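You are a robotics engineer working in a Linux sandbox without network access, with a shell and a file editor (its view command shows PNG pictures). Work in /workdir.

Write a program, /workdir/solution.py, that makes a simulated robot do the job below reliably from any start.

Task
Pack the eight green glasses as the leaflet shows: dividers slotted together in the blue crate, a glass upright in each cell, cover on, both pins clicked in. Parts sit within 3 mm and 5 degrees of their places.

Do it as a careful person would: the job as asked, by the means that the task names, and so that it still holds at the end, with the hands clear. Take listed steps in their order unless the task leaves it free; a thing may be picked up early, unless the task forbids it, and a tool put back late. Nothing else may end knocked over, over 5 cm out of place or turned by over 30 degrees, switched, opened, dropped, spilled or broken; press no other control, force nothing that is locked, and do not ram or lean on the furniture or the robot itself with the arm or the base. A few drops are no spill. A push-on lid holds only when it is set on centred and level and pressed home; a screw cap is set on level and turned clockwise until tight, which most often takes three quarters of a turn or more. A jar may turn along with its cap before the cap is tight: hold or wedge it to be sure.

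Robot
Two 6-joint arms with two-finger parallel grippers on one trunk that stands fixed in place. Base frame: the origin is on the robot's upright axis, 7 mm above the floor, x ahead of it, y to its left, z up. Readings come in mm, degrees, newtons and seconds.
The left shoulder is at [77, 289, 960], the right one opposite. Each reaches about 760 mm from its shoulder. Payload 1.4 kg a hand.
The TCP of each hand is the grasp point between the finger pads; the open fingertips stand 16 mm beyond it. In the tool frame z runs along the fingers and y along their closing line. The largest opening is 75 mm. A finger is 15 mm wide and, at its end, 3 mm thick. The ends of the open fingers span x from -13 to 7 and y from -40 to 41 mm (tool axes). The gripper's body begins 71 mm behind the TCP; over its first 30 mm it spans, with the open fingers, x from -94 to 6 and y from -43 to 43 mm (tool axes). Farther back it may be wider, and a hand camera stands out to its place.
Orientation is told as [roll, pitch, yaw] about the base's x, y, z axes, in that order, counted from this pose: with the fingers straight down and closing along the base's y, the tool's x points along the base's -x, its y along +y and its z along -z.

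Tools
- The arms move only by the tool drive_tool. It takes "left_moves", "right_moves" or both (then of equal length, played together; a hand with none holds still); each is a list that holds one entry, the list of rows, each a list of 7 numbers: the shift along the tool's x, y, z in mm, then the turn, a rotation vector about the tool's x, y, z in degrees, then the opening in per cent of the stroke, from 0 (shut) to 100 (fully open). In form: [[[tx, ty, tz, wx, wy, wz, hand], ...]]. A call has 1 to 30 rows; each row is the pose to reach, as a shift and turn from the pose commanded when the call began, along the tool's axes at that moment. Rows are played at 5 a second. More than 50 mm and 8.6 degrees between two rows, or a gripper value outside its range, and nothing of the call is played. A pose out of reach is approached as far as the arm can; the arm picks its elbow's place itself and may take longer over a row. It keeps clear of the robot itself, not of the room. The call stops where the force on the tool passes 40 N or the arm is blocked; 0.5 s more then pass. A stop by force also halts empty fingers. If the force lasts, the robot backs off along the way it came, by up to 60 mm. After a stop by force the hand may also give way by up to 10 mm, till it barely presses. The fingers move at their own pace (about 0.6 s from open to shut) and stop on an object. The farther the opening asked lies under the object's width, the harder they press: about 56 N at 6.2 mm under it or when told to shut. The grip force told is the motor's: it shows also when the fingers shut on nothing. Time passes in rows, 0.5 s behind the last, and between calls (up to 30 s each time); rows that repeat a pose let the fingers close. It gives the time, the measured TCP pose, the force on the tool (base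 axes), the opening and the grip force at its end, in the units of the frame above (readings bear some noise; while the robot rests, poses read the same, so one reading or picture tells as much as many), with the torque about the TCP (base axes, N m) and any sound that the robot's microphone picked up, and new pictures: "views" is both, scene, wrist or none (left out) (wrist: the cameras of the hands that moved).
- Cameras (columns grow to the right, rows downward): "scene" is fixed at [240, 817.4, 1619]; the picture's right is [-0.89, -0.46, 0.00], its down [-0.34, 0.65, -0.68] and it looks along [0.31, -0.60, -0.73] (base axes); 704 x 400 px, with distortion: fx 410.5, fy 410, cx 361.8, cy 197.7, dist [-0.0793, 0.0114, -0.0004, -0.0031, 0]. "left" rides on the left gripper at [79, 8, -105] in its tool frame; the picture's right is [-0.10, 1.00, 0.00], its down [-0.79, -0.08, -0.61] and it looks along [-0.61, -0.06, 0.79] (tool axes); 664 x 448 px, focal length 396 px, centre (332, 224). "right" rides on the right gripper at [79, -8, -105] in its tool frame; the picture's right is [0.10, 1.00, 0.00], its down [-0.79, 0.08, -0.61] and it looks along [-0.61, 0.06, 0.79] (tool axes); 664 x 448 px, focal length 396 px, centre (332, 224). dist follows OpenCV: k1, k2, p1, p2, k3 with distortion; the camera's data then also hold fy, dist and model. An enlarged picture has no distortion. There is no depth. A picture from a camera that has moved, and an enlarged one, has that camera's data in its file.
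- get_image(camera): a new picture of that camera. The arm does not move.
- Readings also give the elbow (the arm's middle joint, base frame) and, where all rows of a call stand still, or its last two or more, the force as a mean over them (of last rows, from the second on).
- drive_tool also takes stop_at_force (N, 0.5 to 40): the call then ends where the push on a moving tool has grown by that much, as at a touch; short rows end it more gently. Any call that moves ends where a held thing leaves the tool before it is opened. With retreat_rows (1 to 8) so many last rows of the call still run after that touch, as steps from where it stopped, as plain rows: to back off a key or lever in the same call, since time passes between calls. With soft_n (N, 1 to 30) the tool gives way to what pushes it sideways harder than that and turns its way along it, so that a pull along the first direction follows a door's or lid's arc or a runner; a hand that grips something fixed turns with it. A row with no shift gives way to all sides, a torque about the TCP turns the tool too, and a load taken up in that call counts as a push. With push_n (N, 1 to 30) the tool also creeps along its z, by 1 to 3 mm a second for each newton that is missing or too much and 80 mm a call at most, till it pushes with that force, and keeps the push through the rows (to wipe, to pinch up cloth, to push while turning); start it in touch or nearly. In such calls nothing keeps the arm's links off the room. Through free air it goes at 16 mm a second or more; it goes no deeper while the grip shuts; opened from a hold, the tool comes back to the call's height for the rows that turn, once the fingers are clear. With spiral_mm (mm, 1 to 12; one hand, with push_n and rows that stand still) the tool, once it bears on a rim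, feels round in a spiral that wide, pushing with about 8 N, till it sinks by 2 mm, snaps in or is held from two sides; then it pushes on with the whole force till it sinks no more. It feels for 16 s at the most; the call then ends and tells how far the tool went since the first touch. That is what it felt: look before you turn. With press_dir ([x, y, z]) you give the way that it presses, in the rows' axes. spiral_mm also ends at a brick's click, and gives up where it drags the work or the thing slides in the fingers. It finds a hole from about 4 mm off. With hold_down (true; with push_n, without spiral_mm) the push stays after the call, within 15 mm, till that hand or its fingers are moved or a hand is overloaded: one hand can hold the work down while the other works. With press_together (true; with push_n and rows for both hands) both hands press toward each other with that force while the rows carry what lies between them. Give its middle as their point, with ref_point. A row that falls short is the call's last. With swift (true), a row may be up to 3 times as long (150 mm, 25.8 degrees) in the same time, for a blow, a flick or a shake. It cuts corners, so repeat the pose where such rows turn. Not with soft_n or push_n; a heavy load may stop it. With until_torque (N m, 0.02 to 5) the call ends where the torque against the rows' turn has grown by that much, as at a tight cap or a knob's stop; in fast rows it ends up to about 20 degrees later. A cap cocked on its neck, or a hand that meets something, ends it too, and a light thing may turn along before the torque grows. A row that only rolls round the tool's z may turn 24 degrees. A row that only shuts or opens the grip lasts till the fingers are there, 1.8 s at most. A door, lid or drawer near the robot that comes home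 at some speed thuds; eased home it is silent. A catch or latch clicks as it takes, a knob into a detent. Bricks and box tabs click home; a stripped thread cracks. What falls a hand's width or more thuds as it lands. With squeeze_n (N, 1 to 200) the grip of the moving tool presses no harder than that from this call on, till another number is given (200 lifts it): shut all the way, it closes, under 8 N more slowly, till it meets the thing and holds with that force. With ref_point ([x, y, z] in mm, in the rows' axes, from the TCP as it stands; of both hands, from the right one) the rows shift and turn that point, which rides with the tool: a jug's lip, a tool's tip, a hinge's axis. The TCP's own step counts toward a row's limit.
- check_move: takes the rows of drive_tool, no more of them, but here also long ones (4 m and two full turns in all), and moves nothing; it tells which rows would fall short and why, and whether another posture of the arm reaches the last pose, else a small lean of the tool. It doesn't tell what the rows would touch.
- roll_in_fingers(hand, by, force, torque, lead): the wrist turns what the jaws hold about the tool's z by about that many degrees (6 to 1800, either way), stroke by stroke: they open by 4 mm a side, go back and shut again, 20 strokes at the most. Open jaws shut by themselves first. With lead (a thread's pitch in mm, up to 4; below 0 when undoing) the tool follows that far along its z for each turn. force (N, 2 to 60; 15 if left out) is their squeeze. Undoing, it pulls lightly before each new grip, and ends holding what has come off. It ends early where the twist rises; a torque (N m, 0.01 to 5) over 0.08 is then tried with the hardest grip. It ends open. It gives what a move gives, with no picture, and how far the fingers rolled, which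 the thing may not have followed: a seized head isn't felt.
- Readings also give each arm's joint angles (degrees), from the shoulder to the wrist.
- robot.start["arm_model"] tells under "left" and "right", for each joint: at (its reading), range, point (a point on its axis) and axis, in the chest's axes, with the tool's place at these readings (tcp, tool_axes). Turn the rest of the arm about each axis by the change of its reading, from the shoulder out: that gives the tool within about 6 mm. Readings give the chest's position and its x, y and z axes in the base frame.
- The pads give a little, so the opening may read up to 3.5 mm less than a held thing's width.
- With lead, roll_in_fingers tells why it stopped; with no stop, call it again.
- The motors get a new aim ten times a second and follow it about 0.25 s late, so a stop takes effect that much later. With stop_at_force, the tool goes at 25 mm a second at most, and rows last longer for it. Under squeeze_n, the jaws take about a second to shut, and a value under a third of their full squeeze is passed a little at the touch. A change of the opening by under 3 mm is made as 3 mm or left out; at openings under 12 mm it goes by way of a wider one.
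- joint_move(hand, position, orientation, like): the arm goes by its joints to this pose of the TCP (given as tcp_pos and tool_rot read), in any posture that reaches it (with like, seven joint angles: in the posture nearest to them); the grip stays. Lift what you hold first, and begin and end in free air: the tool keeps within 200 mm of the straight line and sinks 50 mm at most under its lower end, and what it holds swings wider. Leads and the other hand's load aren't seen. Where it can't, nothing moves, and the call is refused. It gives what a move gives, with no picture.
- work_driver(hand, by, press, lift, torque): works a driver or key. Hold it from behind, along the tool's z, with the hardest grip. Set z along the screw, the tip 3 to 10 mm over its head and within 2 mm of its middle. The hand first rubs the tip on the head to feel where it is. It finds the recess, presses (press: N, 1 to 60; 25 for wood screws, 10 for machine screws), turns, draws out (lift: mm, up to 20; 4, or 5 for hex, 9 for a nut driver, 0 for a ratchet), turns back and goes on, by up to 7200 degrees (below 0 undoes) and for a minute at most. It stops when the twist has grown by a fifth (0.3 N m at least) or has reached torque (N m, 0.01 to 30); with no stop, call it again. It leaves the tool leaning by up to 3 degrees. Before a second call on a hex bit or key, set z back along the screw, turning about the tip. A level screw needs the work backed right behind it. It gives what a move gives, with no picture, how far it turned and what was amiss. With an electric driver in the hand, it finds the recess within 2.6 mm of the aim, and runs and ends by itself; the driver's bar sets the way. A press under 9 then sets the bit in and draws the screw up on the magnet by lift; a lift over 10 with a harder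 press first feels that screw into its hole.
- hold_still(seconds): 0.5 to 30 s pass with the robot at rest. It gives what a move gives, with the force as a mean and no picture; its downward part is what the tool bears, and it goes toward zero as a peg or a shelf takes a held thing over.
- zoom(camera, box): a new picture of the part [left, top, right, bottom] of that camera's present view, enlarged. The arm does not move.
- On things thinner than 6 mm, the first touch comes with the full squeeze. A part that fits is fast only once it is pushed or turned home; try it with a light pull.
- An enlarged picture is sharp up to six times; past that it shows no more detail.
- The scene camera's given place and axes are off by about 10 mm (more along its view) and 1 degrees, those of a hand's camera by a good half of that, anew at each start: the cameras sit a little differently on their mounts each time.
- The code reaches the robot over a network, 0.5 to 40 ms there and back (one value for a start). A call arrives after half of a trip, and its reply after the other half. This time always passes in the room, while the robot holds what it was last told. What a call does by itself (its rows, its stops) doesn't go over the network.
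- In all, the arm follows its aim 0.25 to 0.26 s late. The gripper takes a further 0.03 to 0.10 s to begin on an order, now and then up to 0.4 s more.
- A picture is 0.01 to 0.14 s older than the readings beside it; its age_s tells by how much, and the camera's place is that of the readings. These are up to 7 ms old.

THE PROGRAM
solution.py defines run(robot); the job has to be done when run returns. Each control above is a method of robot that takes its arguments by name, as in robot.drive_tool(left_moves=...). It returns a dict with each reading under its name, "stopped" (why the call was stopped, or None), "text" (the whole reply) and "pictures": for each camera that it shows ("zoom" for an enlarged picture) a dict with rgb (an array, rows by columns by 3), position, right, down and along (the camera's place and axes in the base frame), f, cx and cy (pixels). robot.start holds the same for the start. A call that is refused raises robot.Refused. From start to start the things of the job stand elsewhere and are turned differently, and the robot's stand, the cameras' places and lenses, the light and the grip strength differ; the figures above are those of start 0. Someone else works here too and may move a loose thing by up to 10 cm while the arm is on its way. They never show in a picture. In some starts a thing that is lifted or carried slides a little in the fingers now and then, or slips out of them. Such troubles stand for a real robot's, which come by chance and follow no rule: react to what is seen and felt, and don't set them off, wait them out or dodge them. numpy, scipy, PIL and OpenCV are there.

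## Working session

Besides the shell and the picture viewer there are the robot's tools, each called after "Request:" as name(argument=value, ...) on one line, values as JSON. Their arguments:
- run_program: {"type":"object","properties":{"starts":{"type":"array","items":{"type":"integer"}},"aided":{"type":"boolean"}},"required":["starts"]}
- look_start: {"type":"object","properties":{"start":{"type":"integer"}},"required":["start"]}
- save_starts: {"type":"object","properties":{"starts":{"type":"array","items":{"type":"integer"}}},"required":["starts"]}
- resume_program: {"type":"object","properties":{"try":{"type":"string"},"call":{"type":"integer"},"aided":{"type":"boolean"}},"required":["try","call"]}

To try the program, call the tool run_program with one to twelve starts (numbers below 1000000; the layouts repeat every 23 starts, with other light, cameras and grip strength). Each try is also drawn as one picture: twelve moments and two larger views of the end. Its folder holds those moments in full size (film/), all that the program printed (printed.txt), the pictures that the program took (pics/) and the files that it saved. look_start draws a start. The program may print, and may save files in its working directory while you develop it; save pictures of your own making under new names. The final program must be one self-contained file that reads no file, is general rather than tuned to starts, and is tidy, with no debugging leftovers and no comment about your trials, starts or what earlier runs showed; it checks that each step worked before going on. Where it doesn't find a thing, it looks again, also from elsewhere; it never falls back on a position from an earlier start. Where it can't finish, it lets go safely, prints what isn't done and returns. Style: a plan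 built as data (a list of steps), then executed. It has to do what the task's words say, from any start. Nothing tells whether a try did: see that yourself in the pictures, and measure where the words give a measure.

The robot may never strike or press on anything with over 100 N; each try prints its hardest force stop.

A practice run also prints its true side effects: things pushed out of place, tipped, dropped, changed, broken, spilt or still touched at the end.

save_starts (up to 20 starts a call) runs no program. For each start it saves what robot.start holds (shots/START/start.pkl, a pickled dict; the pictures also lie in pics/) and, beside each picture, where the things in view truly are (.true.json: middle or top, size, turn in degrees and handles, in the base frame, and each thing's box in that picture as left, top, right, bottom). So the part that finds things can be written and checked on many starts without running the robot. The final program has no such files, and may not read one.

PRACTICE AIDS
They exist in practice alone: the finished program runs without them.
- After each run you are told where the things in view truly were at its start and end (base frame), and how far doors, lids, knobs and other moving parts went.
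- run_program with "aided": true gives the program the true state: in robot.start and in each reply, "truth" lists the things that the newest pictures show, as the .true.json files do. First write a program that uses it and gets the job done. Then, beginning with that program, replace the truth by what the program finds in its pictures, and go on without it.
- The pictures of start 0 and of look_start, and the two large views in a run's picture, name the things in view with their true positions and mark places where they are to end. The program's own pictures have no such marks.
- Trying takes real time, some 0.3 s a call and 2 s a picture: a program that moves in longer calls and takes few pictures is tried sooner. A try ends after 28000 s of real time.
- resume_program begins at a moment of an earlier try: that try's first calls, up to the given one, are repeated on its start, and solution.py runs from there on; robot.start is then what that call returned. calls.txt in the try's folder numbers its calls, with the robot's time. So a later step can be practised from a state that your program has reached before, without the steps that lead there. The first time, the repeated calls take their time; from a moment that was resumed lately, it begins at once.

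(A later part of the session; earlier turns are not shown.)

```bash
cd /workdir && cat src/e_find.py src/f_bench.py
```

```text
# ---------------------------------------------------------------- finding things

class Grid:
    """Level cells over the reach of the arms."""

    def __init__(self, cell):
        self.cell, self.corner = cell, np.array([100.0, -900.0])
        self.xy = np.stack(np.meshgrid(np.arange(100, 920, cell), np.arange(-900, 900, cell), indexing='ij'), -1)

    def level(self, height):
        return np.concatenate([self.xy, np.full(self.xy.shape[:2] + (1,), height)], -1).astype(np.float32)

    def at(self, values, points):
        cells = (np.asarray(points)[..., :2] - self.corner) / self.cell
        return sample(values.astype(np.float32), cells[..., ::-1])

    def flatten(self, picture, image, height):
        """The image as it would lie on a level plane, and where that plane is seen."""
        local = inverse(picture.eye)
        lens = np.array([[picture.focal, 0, picture.centre[0]], [0, picture.focal, picture.centre[1]], [0, 0, 1]])
        warp = lens @ np.c_[local[:3, 1] * self.cell, local[:3, 0] * self.cell, apply(local, [*self.corner, height])]
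        flat, seen = (cv2.warpPerspective(np.float32(source), warp, self.xy.shape[1::-1],
                                          flags=cv2.WARP_INVERSE_MAP | cv2.INTER_LINEAR)
                      for source in (image, picture.clear))
        seen *= apply(local, self.level(height))[..., 2] > 0
        return flat * seen, seen


COARSE, FINE = Grid(4.0), Grid(2.0)


def best_fit(fits, enough):
    """The best of these fits, or the first that is good enough."""
    best = None
    for found in fits:
        if best is None or found.share > best.share:
            best = found
        if best.share > enough:
            break
    return best


def find_crate(picture, table, shape, slack):
    """The best fit of the crate; `slack` is how many degrees the camera may be off."""
    blue, seen = COARSE.flatten(picture, mask(picture, 'blue'), table + 30)
    votes = blue - 0.4 * seen
    spots = np.stack(np.meshgrid(*[np.arange(-50, 51) * COARSE.cell] * 2, indexing='ij'), -1)
    guesses = []
    for yaw in range(0, 180, 6):
        beyond = (abs(spots @ turn((0, 0, yaw))[:2, :2]) - [CRATE_LENGTH, CRATE_WIDTH]).max(-1)
        score = cv2.filter2D(votes, -1, np.float32(2 * (beyond < 0)) - (beyond < 16), borderType=cv2.BORDER_CONSTANT)
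        best = np.unravel_index(score.argmax(), score.shape)
        guesses.append((score[best], shift(*COARSE.xy[best], table) @ spin(z=yaw)))
    score, guess = max(guesses, key=lambda pair: pair[0])
    if score < 400:
        return None
    toward = unit(picture.eye[:3, 3] - guess[:3, 3])
    freedom = (40, 40, 40, slack, slack, 10)
    starts = (pose(nearer * toward) @ guess @ shift(along) @ spin(z=yaw)
              for yaw, nearer, along in itertools.product((0, -5, 5), (0, -22, 22), (0, -18, 18)))
    found = best_fit((fit([picture], shape, guess, freedom, (20, 14, 10, 7, 5, 3.5, 2.5, 2.5), start)
                      for start in starts), 0.86)
    return found if found.share > 0.72 and found.count > 90 else None


def footprint(picture, image, heights):
    """The cells over which the image is set at all these heights, as far as they are seen."""
    layers = [FINE.flatten(picture, image, height) for height in heights]
    return (np.all([(flat > 0.5) | (seen < 0.9) for flat, seen in layers], 0)
            & (np.sum([flat > 0.5 for flat, _ in layers], 0) > len(heights) / 2)).astype(np.uint8)


def patches(cells, least):
    """Middle, heading, length and width of each patch of at least this many cells."""
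    count, labels, sizes, _ = cv2.connectedComponentsWithStats(cells)
    for label in range(1, count):
        if sizes[label, cv2.CC_STAT_AREA] >= least:
            middle, (a, b), angle = cv2.minAreaRect(np.float32(FINE.xy[labels == label]))
            yield middle, angle if a > b else angle + 90, max(a, b), min(a, b)


def find_dividers(kind, picture, table):
    yellow = cv2.dilate(mask(picture, 'yellow'), np.ones((3, 3)))
    cells = cv2.dilate(footprint(picture, yellow, table + BOARD + np.array([12, 24, 36])), np.ones((5, 5)))
    length = 2 * kind.hull[:, 0].max()
    for middle, yaw, seen, _ in patches(cells, 120):
        if 0.55 * length < seen < length + 45:
            guess = shift(*middle, table + BOARD) @ spin(z=yaw)
            yield best_fit((fit([picture], kind.shape, guess @ shift(side * (seen - 8 - length) / 2),
                                (10, 8, 3, 1.5, 0.7, 4)) for side in (0, -1, 1)), 0.85)


def find_covers(kind, picture, table):
    cells = footprint(picture, mask(picture, 'blue'), table + BOARD + np.array([47, 53, 59]))
    for middle, yaw, length, width in patches(cells, 60):
        if 45 < length < 100 and width < 36:
            guess = shift(*middle, table + BOARD) @ spin(z=yaw)
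            turns = [(0, 0, 0), (0, 0, -5), (0, 0, 5), (14, 0, 0), (-14, 0, 0), (0, 8, 0), (0, -8, 0)]
            yield best_fit((fit([picture], kind.shape, guess @ shift(z=53) @ spin(*off) @ shift(z=-53),
                                (8, 8, 5, 2, 2, 6), (16, 11, 7, 4, 2.5)) for off in turns), 0.8)


def find_glasses(kind, picture, table):
    outlines, _ = cv2.findContours(cv2.morphologyEx(mask(picture, 'green'), cv2.MORPH_CLOSE, np.ones((9, 9))),
                                   cv2.RETR_EXTERNAL, cv2.CHAIN_APPROX_SIMPLE)
    green = cv2.drawContours(np.zeros_like(picture.clear), outlines, -1, 1, -1)
    tint = picture.colours(np.stack(np.meshgrid(*map(np.arange, green.shape[::-1])), -1))[..., 3]
    ridge = cv2.GaussianBlur(np.clip(cv2.morphologyEx(cv2.GaussianBlur(tint, (0, 0), 0.8), cv2.MORPH_TOPHAT,
                                                      np.ones((7, 7))) / 14 - 0.3, 0, 1), (0, 0), 1.5)
    depth = cv2.GaussianBlur(cv2.distanceTransform(footprint(picture, green, table + np.array([20, 40, 60])),
                                                   cv2.DIST_L2, 5), (0, 0), 1.5) * FINE.cell
    stances = [shift(z=33 + lift) for lift in (0, BOARD)]
    stances += [shift(z=38) @ spin(z=way) @ spin(y=lean) for lean in (11, 22) for way in range(0, 360, 30)]
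    stances = np.array([shift(x, y) @ stance @ shift(z=-33) for x in range(-12, 13, 2) for y in range(-12, 13, 2)
                        for stance in stances])
    rims, bodies, beside = (np.einsum('nij,mj->nmi', stances[:, :3, :3], points) + stances[:, None, :3, 3] for points in
                            (GLASS_RIM.points[::2], ring([(10, 15)]), ring([(0, 27)])))
    for cell in np.argwhere((depth > 10) & (depth >= ndimage.maximum_filter(depth, 19))):
        foot = np.array([*FINE.xy[tuple(cell)], table])
        score = sum(weight * sample(image, picture.project(points + foot)).mean(1) for weight, image, points in
                    ((1, ridge, rims), (0.2, green, bodies), (-0.2, green, beside)))
        upright = stances[:, 2, 2] > 0.999
        picks = [np.where(upright, score, -1).argmax(), *np.argsort(np.where(upright, 1, -score))[:3]]
        yield best_fit((fit([picture], kind.shape, pose(foot) @ stances[k],
                            (5, 5, 4, 1, 1, 1) if upright[k] else (7, 7, 3, 8, 8, 1), (6, 4, 2.5, 2.5))
                        for k in picks), 0.8)


PIN_CORE = ring([(2, 2), (9, 2), (40, 9)])


def find_pins(kind, picture, table):
    red = cv2.morphologyEx(mask(picture, 'red'), cv2.MORPH_OPEN, np.ones((3, 3))) * picture.clear
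    count, _, sizes, centres = cv2.connectedComponentsWithStats(red)
    for area, ray in zip(sizes[1:, cv2.CC_STAT_AREA], picture.rays(centres[1:])):
        def place(height):
            return picture.eye[:3, 3] + ray * (table + height - picture.eye[2, 3]) / ray[2]

        scale = picture.focal / np.linalg.norm(place(20) - picture.eye[:3, 3])
        if ray[2] < -0.3 and 200 < area / scale ** 2 < 1500:
            lying = [pose(place(15)) @ spin(z=way) @ spin(y=87) for way in range(0, 360, 12)]
            lying.sort(key=lambda guess: -sample(red, picture.project(apply(guess @ shift(z=-27), PIN_CORE))).mean())
            guesses = [(guess, (4, 5, 5, 10, 2, 1), [spin(y=-18), spin(y=18)]) for guess in lying[:2]]
            guesses.append((pose(place(31)), (5, 5, 5, 2, 2, 1), []))
            found = best_fit((refit(picture, placed(kind.shape, shift(z=-27)), guess, 5, *rest)
                              for guess, *rest in guesses), 0.95)
            yield found._replace(frame=found.frame @ shift(z=-27))


def find_holders(kind, picture, table):
    """The holder shows by its two holes, each of them dark or with a pin standing in it."""
    bright, seen = FINE.flatten(picture, cv2.log(cv2.GaussianBlur(as_float(picture).max(-1), (0, 0), 1) + 10),
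                                table + BOARD + HOLDER_SIZE[2])
    dark = cv2.morphologyEx(bright, cv2.MORPH_BLACKHAT, np.ones((8, 8))) * (seen > 0.99) > 0.3
    holes = [middle for middle, _, length, width in patches(np.uint8(dark), 6) if length < 12 and width > 3.5]
    holes += [pin.frame[:2, 3] for pin in find_pins(PIN, picture, table) if tilt(pin.frame) < 20]
    for a, b in itertools.combinations(np.array(holes), 2):
        if abs(np.linalg.norm(b - a) - 2 * HOLDER_HOLE) < 5:
            guess = shift(*(a + b) / 2, table + BOARD) @ spin(z=math.degrees(math.atan2(*(b - a)[::-1])))
            yield fit([picture], kind.shape, guess, (3, 3, 2, 1, 1, 3), (5, 3, 2.5))


FINDERS = {LONG: find_dividers, SHORT: find_dividers, COVER: find_covers, GLASS: find_glasses, PIN: find_pins,
           HOLDER: find_holders}


def stances(kind):
    """Ways in which a fallen thing may rest, each with how unusual it is."""
    if kind.round:
        slants = [(spin(y=lean), lean not in (0, 87, 180)) for lean in (0, 25, 45, 60, 75, 87, 100, 120, 150, 180)]
    else:
        slants = [(spin(y=pitch) @ spin(x=roll), bool(pitch) + bool(roll % 90))
                  for pitch in (0, 10, 22, 40) for roll in range(0, 360 if pitch else 181, 15)]
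    ways = np.array([spin(z=way) for way in range(0, 360, 10 if kind.round else 4)])
    return np.concatenate([ways @ slant for slant, _ in slants]), np.repeat([odd for _, odd in slants], len(ways))


def match_outline(kind, picture, table, outline):
    """The frames of the thing's middle at which it best fills this outline."""
    turns, odd = stances(kind)
    points = kind.hull if kind.round else corners(*kind.bulk[0])
    points = (points - kind.middle) @ turns[:, :3, :3].transpose(0, 2, 1)
    ways, eye = circle(0, 1, 1, ANY, 16).points[:, :2].T, picture.eye[:3, 3]
    extent = (outline @ ways).max(0)
    costs, places = [], []
    for level in (0, BOARD, 22, 36, 49, 63, 77):
        pixels = np.tile(ways @ extent / 8, (len(turns), 1))
        for _ in range(2):
            rays = picture.rays(pixels)
            place = eye + rays * (table + level - points[..., 2:].min(1) - eye[2]) / np.minimum(rays[:, 2:], -0.2)
            lack = extent - (picture.project(points + place[:, None]) @ ways).max(1)
            pixels += lack @ ways.T / 8
        costs.append(np.mean(np.where(lack > 0, lack, -0.5 * lack), 1) * (1 + 0.15 * odd) + 0.3 * odd)
        places.append(place)
    return [pose(places[np.argmin(costs, 0)[k]][k]) @ turns[k] for k in np.argsort(np.min(costs, 0))[:10]]


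def find_fallen(kind, picture, table, others):
    """Finds a thing also where it has fallen over or rests on something; `others` are known and of its colour."""
    for level in (0, -BOARD, 20, 40, 66) if kind in (GLASS, COVER) else (0,):
        yield from FINDERS[kind](kind, picture, table + level)
    if kind in (COVER, HOLDER):
        return
    patch = mask(picture, kind.colour) * picture.without([thing.hull for thing in others]).clear
    patch = cv2.morphologyEx(cv2.morphologyEx(patch, cv2.MORPH_OPEN, np.ones((3, 3))), cv2.MORPH_CLOSE, np.ones((19, 19)))
    outlines = cv2.findContours(patch, cv2.RETR_EXTERNAL, cv2.CHAIN_APPROX_SIMPLE)[0]
    for outline in sorted(outlines, key=cv2.contourArea)[-3:]:
        if cv2.contourArea(outline) > 400:
            found = best_fit((refit(picture, kind.centred(guess), guess, 5, (5, 5, 5, 5, 5, 5))
                              for guess in match_outline(kind, picture, table, outline[:, 0])), 0.97)
            yield found._replace(frame=found.frame @ pose(-kind.middle), share=found.share - 0.08)


def find(kind, pictures, table, known=(), finder=None):
    """The things of this kind that the pictures show besides the known ones, the surest first."""
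    scored = []
    for picture in pictures:
        for found in (finder or FINDERS[kind])(kind, picture, table):
            seen = picture.sees(apply(found.frame, kind.hull)).mean()
            if found.share > 0.55 and found.count > 24 and seen > 0.45:
                scored.append((found.share + 0.5 * seen, found.frame))
    things = []
    for _, frame in sorted(scored, key=lambda pair: -pair[0]):
        thing = Thing(kind, frame)
        if not any(other.contains(thing.middle) for other in [*known, *things] if FINDERS.get(other.kind) is FINDERS[kind]):
            things.append(thing)
    return things

# ---------------------------------------------------------------- the bench and the ways over it

Block = namedtuple('Block', 'frame half round skin', defaults=(0.0,))


def block(frame, low, high, is_round=False):
    low, high = np.array(low, float), np.array(high, float)
    return Block(frame @ pose((low + high) / 2), (high - low) / 2, is_round)


def blocks_of(kind, frame):
    return [block(frame, low, high, kind.round) for low, high in kind.bulk]


ROBOT_TOP = block(np.eye(4), (-100, -435, 800), (146, 435, 895))._replace(skin=26.0)


def gaps(blocks, balls):
    """For each group of balls (x, y, z, radius), its distance from the nearest block."""
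    points = np.ascontiguousarray(balls[..., :3].reshape(-1, 3).T)
    least = np.full(points.shape[1], 200.0)
    frames = np.reshape([part.frame for part in blocks], (-1, 4, 4))
    halves = np.reshape([part.half for part in blocks], (-1, 3))
    apart = np.maximum(points.min(1) - frames[:, :3, 3], frames[:, :3, 3] - points.max(1))
    near = (apart < np.einsum('nij,nj->ni', abs(frames[:, :3, :3]), halves) + 80).all(1)
    for frame, half, is_round, skin in itertools.compress(blocks, near):
        beyond = abs(frame[:3, :3].T @ (points - frame[:3, 3:]))
        if is_round:
            beyond[0], beyond[1] = np.sqrt(beyond[0] ** 2 + beyond[1] ** 2), 0
        beyond -= half[:, None]
        least = np.minimum(least, np.sqrt((np.maximum(beyond, 0) ** 2).sum(0)) + np.minimum(beyond.max(0), 0) - skin)
    return (least.reshape(balls.shape[:-1]) - balls[..., 3]).min(-1)


def balls_at(frames, balls):
    """The balls as they lie at each of many frames."""
    points = balls[..., :3] @ frames[:, :3, :3].transpose(0, 2, 1) + frames[:, None, :3, 3]
    return np.concatenate([points, np.broadcast_to(balls[..., 3:], points.shape[:2] + (1,))], -1)


def as_balls(points, radius=0.0):
    return np.c_[points, np.full(len(points), radius)]


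def wrist_balls(hand, tools):
    palm = tools[:, :3, 3] - TOOL_SIDE * tools[:, :3, 0] - TOOL_LENGTH * tools[:, :3, 2]
    return as_balls(palm - 62 * unit(np.cross(np.cross(UP, palm - ARM_FOOT[hand]), tools[:, :3, 2])), 38)[:, None]


class Bench:
    """What is known of the table and the things on it."""

    def __init__(self):
        self.table = ARM_FOOT['left'][2] - 220.0  # only to aim the first looks; then it is measured
        self.things = []
        self.clutter = []
        self.last_seen = None  # where the last thing that went missing was
        self.stood, self.spots = [], []  # on the boards: where glasses stood, and where things can be set down
        self.bare = np.zeros(COARSE.xy.shape[:2])  # how far the table is bare around each cell
        self.unseen(480.0)

    def unseen(self, middle):
        """Until the things are found, the hands keep well over the table and away from its back."""
        level = shift(z=self.table)
        self.clutter = [block(level, (150, -900, 0), (1000, 900, 95)),
                        block(level, (middle + 170, -900, 0), (1200, 900, 330))]

    def of(self, *kinds):
        return [thing for thing in self.things if thing.kind in kinds]

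    def loose(self, kind):
        return [thing for thing in self.of(kind) if thing.seat is None]

    @property
    def crate(self):
        return self.of(CRATE)[0]

    @property
    def packed(self):
        return [thing for thing in self.things if thing.seat is not None]

    def vacant(self, kind):
        taken = [thing.seat[:3, 3] for thing in self.packed if thing.kind is kind]
        return [seat for seat in SEATS[kind] if not any(np.allclose(place, seat[:3, 3]) for place in taken)]

    def crate_shape(self):
        """What shows of the crate as it is packed by now."""
        if not self.packed:
            return EMPTY_CRATE
        covers = [placed(COVER.shape, thing.seat) for thing in self.packed if thing.kind is COVER]
        dividers = [placed(divider_top(thing.kind.hull[:, 0].max()), thing.seat)
                    for thing in self.packed if thing.kind in (LONG, SHORT)]
        return together([CRATE_FLANGES, *covers] if covers else [CRATE_RIM, *dividers])

    def set_crate(self, frame):
        self.crate.frame = facing(frame, self.crate.frame)
        for thing in self.packed:
            thing.frame = self.crate.frame @ thing.seat

    def vacate(self, thing):
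        """Notes where a board is flat, as a thing is lifted off it."""
        height = thing.frame[2, 3] - self.table - BOARD
        if tilt(thing.frame) < 3 and abs(height) < 3.5:
            frame = shift(z=-height) @ levelled(thing.frame)
            if thing.kind is COVER:
                self.spots += list(apply(frame, lattice(*box(100, 25, 0, 0), 50)))
            if thing.kind is GLASS:
                self.spots += [(frame[:3, 3] + a + b) / 3 for a, b in itertools.combinations(self.stood, 2)]
                self.stood.append(frame[:3, 3])

    def lose(self, thing, frame):
        """Notes that a thing has fallen from this frame."""
        if thing.kind is CRATE:
            self.set_crate(shift(z=self.table - frame[2, 3]) @ levelled(frame))
        else:
            self.things.remove(thing)
        self.last_seen = apply(frame, thing.kind.middle)

    @property
    def fixed(self):
        return [ROBOT_TOP, block(shift(z=self.table), (100, -1000, -40), (1200, 1000, 0))] + self.clutter

    def blocks(self, skip=()):
        if any(thing and thing.kind is CRATE for thing in skip):
            skip = [*skip, *self.packed]
        return [part for thing in self.things if thing not in skip for part in blocks_of(thing.kind, thing.frame)]

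    def clearance(self, arm, tools):
        """How far hand, wrist and load stay from everything else at each of these poses."""
        balls = gripper_balls(max(arm.width, arm.opening))
        if arm.held:
            balls = np.r_[balls, as_balls(apply(arm.hold, arm.held.kind.hull))]
        return gaps(self.fixed + self.blocks([arm.held]),
                    np.concatenate([balls_at(tools, balls), wrist_balls(arm.hand, tools)], 1))

    def travel(self, arm, goal):
        """Takes the hand to a true pose, in an arc over whatever is in the way."""
        start, end = backward(arm.hand, arm.aim)[0], arm.joints_for(goal)
        time = np.linspace(0, 1, 41)[:, None]
        options = []
        for arc in (0, 4, 9, 15, 23):
            share = np.clip((time - 0.1) / 0.8, 0, 1) if arc else time
            rise = np.sin(np.pi / 2 * np.clip(3 * np.minimum(time, 1 - time), 0, 1))
            way = start + (end - start) * share ** 2 * (3 - 2 * share) + arc * rise * [0, -1, 0, 1, 0, 0]
            way = np.clip(way, np.minimum(JOINT_LOW, np.minimum(start, end)), np.maximum(JOINT_HIGH, np.maximum(start, end)))
            tools = np.array([arm.tool_at(joints) for joints in way])
            free = self.clearance(arm, tools)
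            gone = np.r_[0, np.cumsum(np.linalg.norm(np.diff(tools[:, :3, 3], axis=0), axis=1))]
            wanted = np.minimum(22, np.minimum(free[0] + 0.3 * gone, free[-1] + 0.3 * (gone[-1] - gone)) - 3)
            options.append(((wanted - free).max(), arc, way, tools))
            if options[-1][0] <= 0:
                break
        _, _, way, tools = min(options, key=lambda option: option[0] + 0.1 * option[1])
        steps = np.array([difference(a, b) for a, b in zip(tools, tools[1:])])
        rows = np.maximum(np.linalg.norm(steps[:, :3], axis=1) / (30 if arm.held else 42),
                          np.linalg.norm(steps[:, 3:], axis=1) / 8)
        rows = np.r_[0, np.cumsum(rows + 1e-6)]
        arm.follow([[np.interp(share * rows[-1], rows, joint) for joint in way.T] for share in eased(rows[-1])]
                   + [end])

    def views(self, arm, points, distances, direction=UP, leans=(0, 12, 24, 36), pixel=(0, -95)):
        """Free tool poses that look at the points: the poses, their joints, the share seen and the lean."""
        target = np.mean(points, 0)
        sight = unit([*pixel, 396.0])
        aiming = pose(axes=Rotation.align_vectors([-UP], [sight])[0].as_matrix()) @ inverse(arm.mount)
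        base = pose(target, Rotation.align_vectors([unit(direction)], [UP])[0].as_matrix())
        rolls = np.array([spin(z=roll) for roll in range(0, 360, 15)])
        seats = [(lean, base @ spin(z=around) @ spin(y=lean) @ shift(z=distance)) for distance in distances
                 for lean in leans for around in range(0, 360, 45 if lean else 360)]
        tools = np.concatenate([seat @ rolls @ aiming for _, seat in seats])
        lean = np.repeat([lean for lean, _ in seats], len(rolls))
        joints, room = arm.reach(tools)
        good = np.flatnonzero((room > 4) & (abs(joints[:, 0]) < 95) & (joints[:, 1] > -25) & (joints[:, 2] < 140))
        if len(good):
            good = good[self.clearance(arm, tools[good]) > 22]
        return tools[good], joints[good], self.shares(arm, tools[good], points), lean[good]

    @staticmethod
    def shares(arm, tools, points):
        """How many of the points the hand's camera sees from each of these poses."""
        blank = Picture({'rgb': np.zeros((448, 664, 3), np.uint8), 'f': 396.0, 'cx': 332, 'cy': 224}, arm.mount, 1)
        load = [apply(arm.hold, arm.held.kind.opaque)] if arm.held else []
        blank.hide(gripper_hulls(arm.width if arm.held else arm.opening) + load, 12)
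        blank.clear[:14] = 0
        return blank.sees((points - tools[:, None, :3, 3]) @ tools[:, :3, :3]).mean(-1)

    def look(self, arm, points, distances, direction=UP, **options):
        """A picture of the points from the handiest place that shows them well."""
        tools, joints, share, lean = self.views(arm, points, distances, direction, **options)
        if not len(tools):
            raise Trouble(f'the {arm.hand} hand finds no place to look from')
        self.travel(arm, tools[np.argmin(0.3 * lean - 60 * share + 0.08 * abs(joints - arm.joints).max(1))])
        return arm.picture()

    def peek(self, arm, tool, points, aside=0):
        """A picture of the points from near this pose, or so far to its side, with the hand turned as it is there."""
        shifts = np.array([(x, y, z) for x in range(-160, 161, 32) for y in range(-160, 161, 32) for z in (0, 40)])
        tools = np.array([pose(offset) for offset in shifts]) @ tool
        merit = 600 * np.minimum(self.shares(arm, tools, points), 0.7) - np.linalg.norm(shifts, axis=1)
        merit += 2 * np.minimum(abs(shifts @ tool[:3, 1]), aside)
        merit -= 1000 * (arm.reach(tools)[1] < 0.5) + 20 * np.maximum(12 - self.clearance(arm, tools), 0)
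        self.travel(arm, tools[merit.argmax()])
        return arm.picture()

    def map_table(self, albums):
        """Finds from each hand's pictures where the table is bare, and where a cloth lies on it."""
        def beside(thing):
            return (abs(apply(inverse(levelled(thing.frame)), COARSE.level(0))[..., :2]) - thing.kind.hull.max(0)[:2]).max(-1)

        around = beside(self.crate)
        bare, cloth = np.zeros((2,) + around.shape)
        for pictures in albums:
            flats = []
            for picture in pictures:
                teal, seen = COARSE.flatten(picture, mask(picture, 'teal'), self.table + 30)
                cloth += teal - 0.5 * seen
                red, green, blue = cv2.split(cv2.log(cv2.GaussianBlur(as_float(picture), (0, 0), 1.5) + 10))
                crate, seen = COARSE.flatten(picture, mask(picture, 'blue'), self.table)
                tints = [COARSE.flatten(picture, image, self.table)[0] for image in (blue - red, blue - green, -green)]
                flats.append((np.stack(tints, -1), (seen > 0.99) & (crate < 0.01)))
            usual = np.median(np.concatenate([flat[seen & (around > 4) & (around < 40)] for flat, seen in flats]), 0)
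            for flat, seen in flats:
                bare += seen * ((abs(flat - usual - [0.05, 0.03, 0.1]) < [0.1, 0.065, 0.4]).all(-1) - 0.45)
        bare = ndimage.binary_closing(ndimage.binary_opening(bare > 0) | (around < 4), iterations=2)
        for thing in self.of(COVER, LONG, SHORT):  # their board is nearly of the table's colour
            bare &= beside(thing) > (18 if thing.kind is COVER else 60)
        labels, _ = ndimage.label(bare)
        self.bare = ndimage.distance_transform_edt(labels == labels.flat[around.argmin()]) * COARSE.cell
        cloth = ndimage.binary_opening(ndimage.binary_closing(cloth > 0, iterations=3), iterations=4)
        self.clutter = [self.backdrop()]
        for heap, height in ((cloth, 60), (ndimage.binary_erosion(cloth, iterations=6), 125)):
            for row in range(0, len(heap), 7):
                for part in ndimage.find_objects(np.uint8(heap[row:row + 7])):
                    cells = COARSE.xy[row:row + 7][part]
                    self.clutter.append(block(shift(z=self.table), (*cells[0, 0] - 2, 0), (*cells[-1, -1] + 2, height)))

    def backdrop(self):
        """What stands behind the things is not known, so the hands keep out of there."""
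        yaw = np.median([wrap(heading(thing.frame), 180) for thing in self.of(LONG, SHORT, COVER)] or [0])
        frame = shift(z=self.table) @ spin(z=yaw)
        depth = max(apply(inverse(frame), thing.hull)[:, 0].max() for thing in self.of(CRATE, COVER, LONG, GLASS))
        return block(frame, (depth + 65, -1200, 0), (1400, 1200, 330))
```

```bash
cd /workdir && cat src/g_choose.py src/h_scene.py
```

```text
# ---------------------------------------------------------------- choosing hands and grips
# Each way to hold a thing somewhere has a cost, in an array by arm, twin and grip.

NEVER, STOPOVER, CRATE_MOVE = 100.0, 5.0, 8.0
Move = namedtuple('Move', 'cost arm twin grip goal_twin')


def crowding(gap):
    return np.where(gap > 0.3, 6 * np.exp(-np.maximum(gap, 0) / 2.5), NEVER)


class Chooser:
    def __init__(self, bench, arms):
        self.bench, self.arms = bench, arms

    def strains(self, kind, frame, wary=0):
        """The costs of reach, of lean and of coming near what stays where it is; `wary` is that of bare reach."""
        tools = frame @ kind.holds
        costs = np.full((len(self.arms),) + tools.shape[:2], NEVER)
        askew = np.where((tilt(frame) > 45) & (abs(kind.grips[:, 2, 1]) < 0.5), 0.12, 0.45)
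        upright = np.argwhere((tools[..., 2, 2] < -0.35) & (abs(tools[..., 2, 1]) < askew))
        tools = tools[tuple(upright.T)]
        height = min(apply(frame, kind.hull)[:, 2].min(), self.bench.table + BOARD)
        ground = block(shift(*frame[:2, 3], height), *box(300, 300, -30, 0))
        for cost, arm in zip(costs, self.arms):
            joints, room = arm.reach(np.array([tools, shift(z=kind.lift) @ tools]))
            room = np.minimum(room, 160 - joints[..., 2]).min(0)
            good = room > 1
            if good.any():
                cost[tuple(upright[good].T)] = (
                    5 / (room[good] + 2) + wary * (room[good] < 3) + 4 * (1 + tools[good, 2, 2]) + 8 * tools[good, 2, 1] ** 2
                    + 0.3 * (joints[0, good, 5] / 120) ** 2 + 0.5 * (joints[0, good, 4] / 45) ** 2
                    + crowding(gaps([*self.bench.fixed, ground], balls_at(tools[good], HAND_BODY)) - 2))
        return costs + kind.qualms

    @staticmethod
    def crowded(kind, frame, blocks, asked=True):
        """The costs of the open hand coming near these blocks, by twin and grip."""
        costs = np.zeros(kind.holds.shape[:2])
        asked = np.nonzero(np.broadcast_to(asked, costs.shape))
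        if len(asked[0]):
            hands = balls_at(frame @ kind.holds[asked], gripper_balls(kind.widths[asked[1]] + SPARE))
            costs[asked] = crowding(gaps(blocks, hands))
        return costs

    def costs(self, kind, frame, blocks):
        costs = self.strains(kind, frame)
        return costs + self.crowded(kind, frame, blocks, costs.min(0) < NEVER)

    def taking(self, thing, gone=()):
        """The costs of taking a thing from where it rests, when these others have gone."""
        return self.costs(thing.kind, thing.frame, self.bench.blocks([thing, *gone]))

    def leaving(self, thing, goal):
        return self.costs(thing.kind, goal, self.bench.blocks([thing]))

    def move(self, taking, leaving):
        both = taking.min(1) + leaving.min(1)
        arm, grip = np.unravel_index(both.argmin(), both.shape)
        return Move(both.min(), arm, taking[arm, :, grip].argmin(), grip, leaving[arm, :, grip].argmin())

    def push(self, pin):
        """The arm that best presses on a pin's head, and its tool's pose there in the pin's frame."""
        costs = self.costs(PIN_HEAD, pin.frame, self.bench.blocks([pin]))
        arm, twin, grip = np.unravel_index(costs.argmin(), costs.shape)
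        if costs.min() >= NEVER:
            raise Trouble('no hand can press on the pin')
        return arm, PIN_HEAD.holds[twin, grip]

    @staticmethod
    def pairing(things, takings, leavings):
        """Which thing best goes to which seat: rows of cost, thing and seat."""
        kind, leavings, costs = things[0].kind, np.min(leavings, 2), []
        for thing, taking in zip(things, np.min(takings, 2)):
            possible = (tilt(thing.frame) < 45) | (kind.grips[:, 2, 2] > -0.66)  # after a stopover
            indirect = taking.min() + leavings[..., possible].min((1, 2)) + (STOPOVER if kind.round else NEVER)
            costs.append(np.minimum((taking + leavings).min((1, 2)), indirect))
        rows, seats = linear_sum_assignment(np.power(costs, 1.5))
        return [(costs[row][seat], row, seat) for row, seat in zip(rows, seats)]

    def stopovers(self, thing):
        """Frames at which a glass or pin can be set down, on the bare table or on a board."""
        bench = self.bench
        spots = np.reshape([*bench.spots, *COARSE.level(bench.table)[bench.bare > 30]], (-1, 3))
        room = np.r_[np.full(len(bench.spots), 45), bench.bare[bench.bare > 30]]
        if len(spots):
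            room = np.minimum(room, gaps(bench.blocks([thing]) + bench.clutter, as_balls(spots + UP * 10)[:, None]) - 10)
        rests = [np.eye(4)] if thing.kind is GLASS else [
            shift(z=10.1) @ spin(z=way) @ spin(y=87) @ shift(z=-29) for way in range(0, 360, 30)]
        while (room > 30).any():
            spot, narrow = spots[room.argmax()], 60 / (room.max() - 15)
            yield from ((narrow, pose(spot) @ rest) for rest in rests)
            room[np.linalg.norm(spots - spot, axis=1) < 40] = 0

    def route(self, thing, goal):
        """The next move of a thing, and the frame it leads to: the goal or a stopover."""
        taking, leaving = self.taking(thing), self.leaving(thing, goal)
        direct = self.move(taking, leaving)
        routes = [(direct.cost, direct, goal)]
        if thing.kind.round and direct.cost > taking.min() + leaving.min() + STOPOVER:
            def via(costs):
                turning = (costs.min((1, 2)) + leaving.min((1, 2))).min() + 3 * STOPOVER  # with one more stopover
                return self.move(taking, costs).cost + min(self.move(costs, leaving).cost, turning) + 1

            frames = sorted(self.stopovers(thing), key=lambda pair: pair[0] + via(self.strains(thing.kind, pair[1])))
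            for narrow, frame in frames[:80]:
                costs = self.leaving(thing, frame)
                routes.append((narrow + via(costs), self.move(taking, costs), frame))
        cost, move, frame = min(routes, key=lambda route: route[0])
        if cost >= NEVER:
            raise Trouble(f'no hand can take the {thing.kind.name} to its place')
        return move, frame

    def crate_move(self):
        """A move that brings the crate to where the rest of the packing is much easier, or None."""
        bench, crate = self.bench, self.bench.crate
        work, inside, gone = [], blocks_of(CRATE, np.eye(4)), [crate]
        for kind, seats in SEATS.items():
            gone += bench.of(kind)
            takings = [self.taking(thing, gone) for thing in bench.loose(kind)]
            if takings:
                work.append((kind, takings, [(seat, self.crowded(kind, seat, inside)) for seat in bench.vacant(kind)]))
            inside += [part for seat in seats for part in blocks_of(kind, seat)]

        def effort(frame, limit):
            """The next divider has to go in here; for the rest the crate can be moved again, till it holds glasses."""
            dividers, rest, total = [], 0.0, 0.0
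            for kind, takings, seats in sorted(work, key=lambda part: part[0] is GLASS):
                leavings = [self.strains(kind, frame @ seat, 9) + crowded for seat, crowded in seats]
                pairs = self.pairing(bench.loose(kind), takings, leavings)
                costs = sorted(cost - takings[thing].min() for cost, thing, _ in pairs)
                dividers, rest = (dividers + costs, rest) if kind in (LONG, SHORT) else (dividers, rest + sum(costs))
                total = dividers[0] + np.minimum(dividers[1:], 50).sum() + min(rest, 48) if dividers else rest
                if total > limit:
                    break
            return total

        least, best = effort(crate.frame, np.inf) - CRATE_MOVE, None
        if least < 24:
            return None
        spots = COARSE.level(bench.table)[::4, ::4][bench.bare[::4, ::4] > CRATE_WIDTH + 5]
        frames = np.array([pose(spot) for spot in spots if np.linalg.norm(spot - crate.frame[:3, 3]) < 260])
        frames = (frames.reshape(-1, 1, 4, 4) @ [spin(z=yaw) for yaw in range(0, 180, 6)]).reshape(-1, 4, 4)
        foot = balls_at(frames, as_balls(lattice(*box(CRATE_BODY, CRATE_WIDTH, 0, 0), 20)))
        margin = np.minimum(COARSE.at(bench.bare, foot).min(1) - 7,
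                            gaps(bench.blocks([crate]) + bench.clutter, balls_at(frames, as_balls(CRATE.hull))) - 14)
        taking = self.taking(crate)
        for k in np.random.default_rng(0).permutation(np.flatnonzero(margin > 0))[:400]:
            if self.move(taking, self.strains(CRATE, frames[k])).cost < NEVER:
                cost = np.linalg.norm(frames[k, :3, 3] - crate.frame[:3, 3]) / 60 + 12 / (margin[k] + 3)
                cost += effort(frames[k], least - cost)
                move = self.move(taking, self.leaving(crate, frames[k])) if cost < least else None
                if move and cost + move.cost < least:
                    least, best = cost + move.cost, (move, frames[k])
        return best

# ---------------------------------------------------------------- getting to know the scene

CRATE_POINTS = np.array([(x, y, LEDGE) for x in np.linspace(-1, 1, 7) * CRATE_LENGTH for y in (-CRATE_WIDTH, CRATE_WIDTH)])
GLASS_MOUTH = ring([(GLASS_HEIGHT - 6, radius) for radius in (6, 12, 18)], 12)
SURVEY = [(340, 0), (560, 0), (560, 220), (340, 220), (320, 440), (540, 440)]
REST = {'left': forward('left', [75, 5, 100, 75, 0, 0]), 'right': forward('right', [-75, 5, 100, 75, 0, 0])}


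class Scout:
    """Keeps the bench up to date with the hands' cameras."""

    def __init__(self, robot):
        self.robot = robot
        self.arms = {hand: Arm(robot, hand) for hand in HANDS}
        self.bench = Bench()
        self.busy = None

    def use(self, hand):
        """The arm that works next; the other one goes to rest."""
        arm = self.arms[hand]
        if self.busy not in (None, arm):
            self.rest(self.busy)
        self.busy = arm
        return arm

    def rest(self, arm):
        self.bench.travel(arm, arm.tool_at(backward(arm.hand, REST[arm.hand])[0]))
        self.busy = None

    def wake(self):
        for arm in self.arms.values():
            arm.relax()
            self.rest(arm)

    def search_crate(self, arm, near=None):
        spots = [(450, 0), (450, 220), (450, -220), (350, 0), (560, 0), (400, 400), (400, -400)]
        for x, y in ([] if near is None else [near[:2, 3]]) + spots:
            picture = self.bench.look(arm, apply(shift(x, y, self.bench.table) @ spin(z=90), CRATE_POINTS), (430,))
            found = find_crate(picture, self.bench.table, self.bench.crate_shape(), 6)
            if found:
                return picture, found
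        raise Trouble('the crate is not to be seen')

    def calibrate(self, arm, near=None):
        """Looks at the crate from many sides to learn where this hand and its camera truly are."""
        picture, found = self.search_crate(arm, near)
        fingers, sightings, visited, refused = False, [], [], 0
        for _ in range(30):
            if found:
                seen = inverse(picture.eye) @ found.frame
                fingers = fingers or arm.find_fingers()
                crate = levelled(found.frame)
            if found and fingers:
                sightings.append(arm.sighting(seen, found.spread))
                crate, misses = arm.calibrate(sightings)
                if len(sightings) > 5 and misses.max() > 9:
                    del sightings[misses.argmax()]
                    refused += 1
                    if refused % 3 == 0:  # the crate has been moved meanwhile
                        sightings, crate = [], levelled(found.frame)
                elif len(sightings) == 10:
                    return crate
            visited.append(arm.joints)
            tools, joints, share, _ = self.bench.views(arm, apply(crate, CRATE_POINTS), (250, 310, 380),
                                                       leans=(0, 15, 30, 42))
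            novelty = np.min([np.linalg.norm((joints - old) * [2, 1, 0.7, 1, 1, 0.4], axis=1) for old in visited], 0)
            merit = novelty + 150 * np.minimum(share, 0.85) - 0.25 * abs(joints - arm.joints).max(1)
            self.bench.travel(arm, tools[merit.argmax()])
            picture = arm.picture()
            found = fit([picture], EMPTY_CRATE, crate, (8, 8, 8, 2, 2, 2), (8, 5, 3.5, 2.5, 2.5))
            if found.share < 0.8:
                found = find_crate(picture, crate[2, 3], EMPTY_CRATE, 4)
        raise Trouble(f'the {arm.hand} arm could not be calibrated')

    def get_ready(self):
        """Calibrates both arms and gives them one room, in which they see the crate at the same place."""
        self.wake()
        crates = {}
        for hand in HANDS:
            crates[hand] = self.calibrate(self.use(hand), crates.get('left'))
        for hand in HANDS * 2:
            now = facing(levelled(self.search_crate(self.use(hand), crates[hand])[1].frame), crates[hand])
            if np.hypot(*(apply(now, CRATE_POINTS) - apply(crates[hand], CRATE_POINTS)).T[:2]).max() < 6:
                break
            crates[hand] = now
        place = (crates['left'][:3, 3] + crates['right'][:3, 3]) / 2
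        crate = pose(place, crates['left'][:3, :3]) @ spin(z=wrap(heading(crates['right']) - heading(crates['left']), 180) / 2)
        for hand, arm in self.arms.items():
            arm.room = facing(crate, crates[hand]) @ inverse(crates[hand])
        self.bench.table, self.bench.things = place[2], [Thing(CRATE, crate)]
        self.bench.unseen(place[0] + 40)
        return True

    def sweep(self, hand, height, spots):
        """Pictures of this hand's side of the bench; a spot is how far ahead, and how far beside the crate."""
        arm = self.use(hand)
        arm.grip(0)
        for ahead, beside in spots:
            middle = (ahead, self.bench.crate.frame[1, 3] + beside * np.sign(ARM_FOOT[hand][1]), self.bench.table)
            points = lattice(*box(0.3 * height, 0.3 * height, 0, 0), 50) + middle
            if len(self.bench.views(arm, points, (height,), pixel=(0, -55))[0]):
                yield self.bench.look(arm, points, (height,), pixel=(0, -55))

    def survey(self):
        bench = self.bench
        albums = [list(self.sweep(hand, 440, SURVEY)) for hand in HANDS]
        for kind in FINDERS:
            bench.things += find(kind, albums[0] + albums[1], bench.table, bench.things)[:kind.count]
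        for kind in (LONG, SHORT, COVER, GLASS):
            self.search(kind)
        bench.map_table(albums)
        return True

    def search(self, kind):
        """Looks all over the bench, from nearer and nearer, until no thing of this kind is missing."""
        bench = self.bench
        if len(bench.of(kind)) < kind.count:
            for height, hand in itertools.product((380, 290), HANDS[::-1] if kind.round else HANDS):
                spots = [(ahead, beside + height - 380) for beside in range(0, 700, 170)
                         for ahead in (260, 440, 620)[::1 if beside % 340 else -1]]
                for picture in self.sweep(hand, height, spots):
                    self.review(picture, kind)
                    if len(bench.of(kind)) == kind.count:
                        return

    def review(self, picture, kind, doubted=None):
        """Updates the loose things of a kind from a picture; the doubted one is forgotten unless it shows."""
        bench, unseen, new = self.bench, self.bench.loose(kind), []
        for found in find(kind, [picture], bench.table, [thing for thing in bench.things if thing not in unseen]):
            same = [thing for thing in unseen if np.linalg.norm(thing.middle - found.middle) < 18]
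            if not same:
                new.append(found)
                continue
            unseen.remove(same[0])
            if same[0] is doubted or picture.sees(found.hull).mean() > 0.9:
                same[0].frame = found.frame
        if doubted in unseen:
            unseen.remove(doubted)
            bench.things.remove(doubted)
        for found in new:
            moved = [thing for thing in unseen if np.linalg.norm(thing.middle - found.middle) < 130]
            if moved and len(bench.of(kind)) == kind.count and picture.sees(found.hull).mean() > 0.7:
                gone = max(moved, key=lambda thing: picture.sees(thing.hull).mean())
                unseen.remove(gone)
                bench.things.remove(gone)
            if len(bench.of(kind)) < kind.count:
                bench.things.append(found)

    def inspect(self, arm, thing):
        """Looks closely at a loose thing and at what lies around it; tells whether it is still there."""
        kind, arm.opening = thing.kind, STROKE
        distance = 190 + 0.4 * np.ptp(kind.hull[:, 0])
        side = thing.frame[:3, 1] * np.sign(thing.frame[:3, 1] @ (ARM_FOOT[arm.hand] - thing.middle))
        picture = self.bench.look(arm, thing.hull, (distance, distance + 50), UP + side * kind.aside / 130)
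        for other in FINDERS:
            if any(gaps(blocks_of(other, near.frame), as_balls(thing.hull)[None])[0] < 110
                   for near in self.bench.loose(other)) or (other, kind) == (HOLDER, PIN):
                self.review(picture, other, thing)
        return thing in self.bench.things

    def see_crate(self, arm, picture, slack, least=0.55):
        """Updates the crate's pose from a picture; tells whether it is within `slack` mm of where it was."""
        hulls = [apply(arm.tool @ arm.hold, arm.held.kind.opaque)] if arm.held else []
        jumps = [shift(x, y) for x in (-8, 0, 8) for y in (-8, 0, 8) if slack > 4 and (x or y)]
        found = refit(picture.without(hulls), self.bench.crate_shape(), self.bench.crate.frame, slack,
                      np.array([1, 1, 1, 0.2, 0.2, 0.3]) * slack / 2, jumps)
        if found.share < least or found.count < 45 * least:
            return False
        self.bench.set_crate(found.frame)
        return True

    def locate_crate(self, arm):
        """Finds the crate anew, wherever it may be; gives the picture that shows it."""
        crate = self.bench.crate
        picture = self.bench.look(arm, apply(crate.frame, CRATE_POINTS), (290, 350))
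        if not self.see_crate(arm, picture, 10, 0.7):
            picture, found = self.search_crate(arm, crate.frame)
            self.bench.set_crate(found.frame)
        return picture

    @staticmethod
    def in_seat(picture, thing):
        if thing.kind is GLASS:
            points = apply(thing.frame, GLASS_MOUTH)
            points = points[picture.sees(points)]
            return len(points) > 12 and picture.colours(picture.project(points))[:, 3].mean() > 12
        found = refit(picture, thing.kind.seated, thing.frame, 5, (2.5, 2.5, 1, 0.7, 0.7, 0.7))
        return found.share > 0.5 and found.count > 9 and np.linalg.norm(difference(thing.frame, found.frame)[:3]) < 7

    def confirm(self, arm, picture, things):
        """Makes sure that these things are in their seats; one that several looks don't show there is forgotten."""
        def looks(thing):
            yield picture
            yield self.locate_crate(arm)
            for side in (0.3, -0.3):
                yield self.bench.look(arm, thing.hull, (220, 270), UP + side * self.bench.crate.frame[:3, 1])

        for thing in things:
            if not any(self.in_seat(look, thing) for look in looks(thing)):
                self.bench.things.remove(thing)
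                raise Trouble(f'the {thing.kind.name} does not show in its seat')
```

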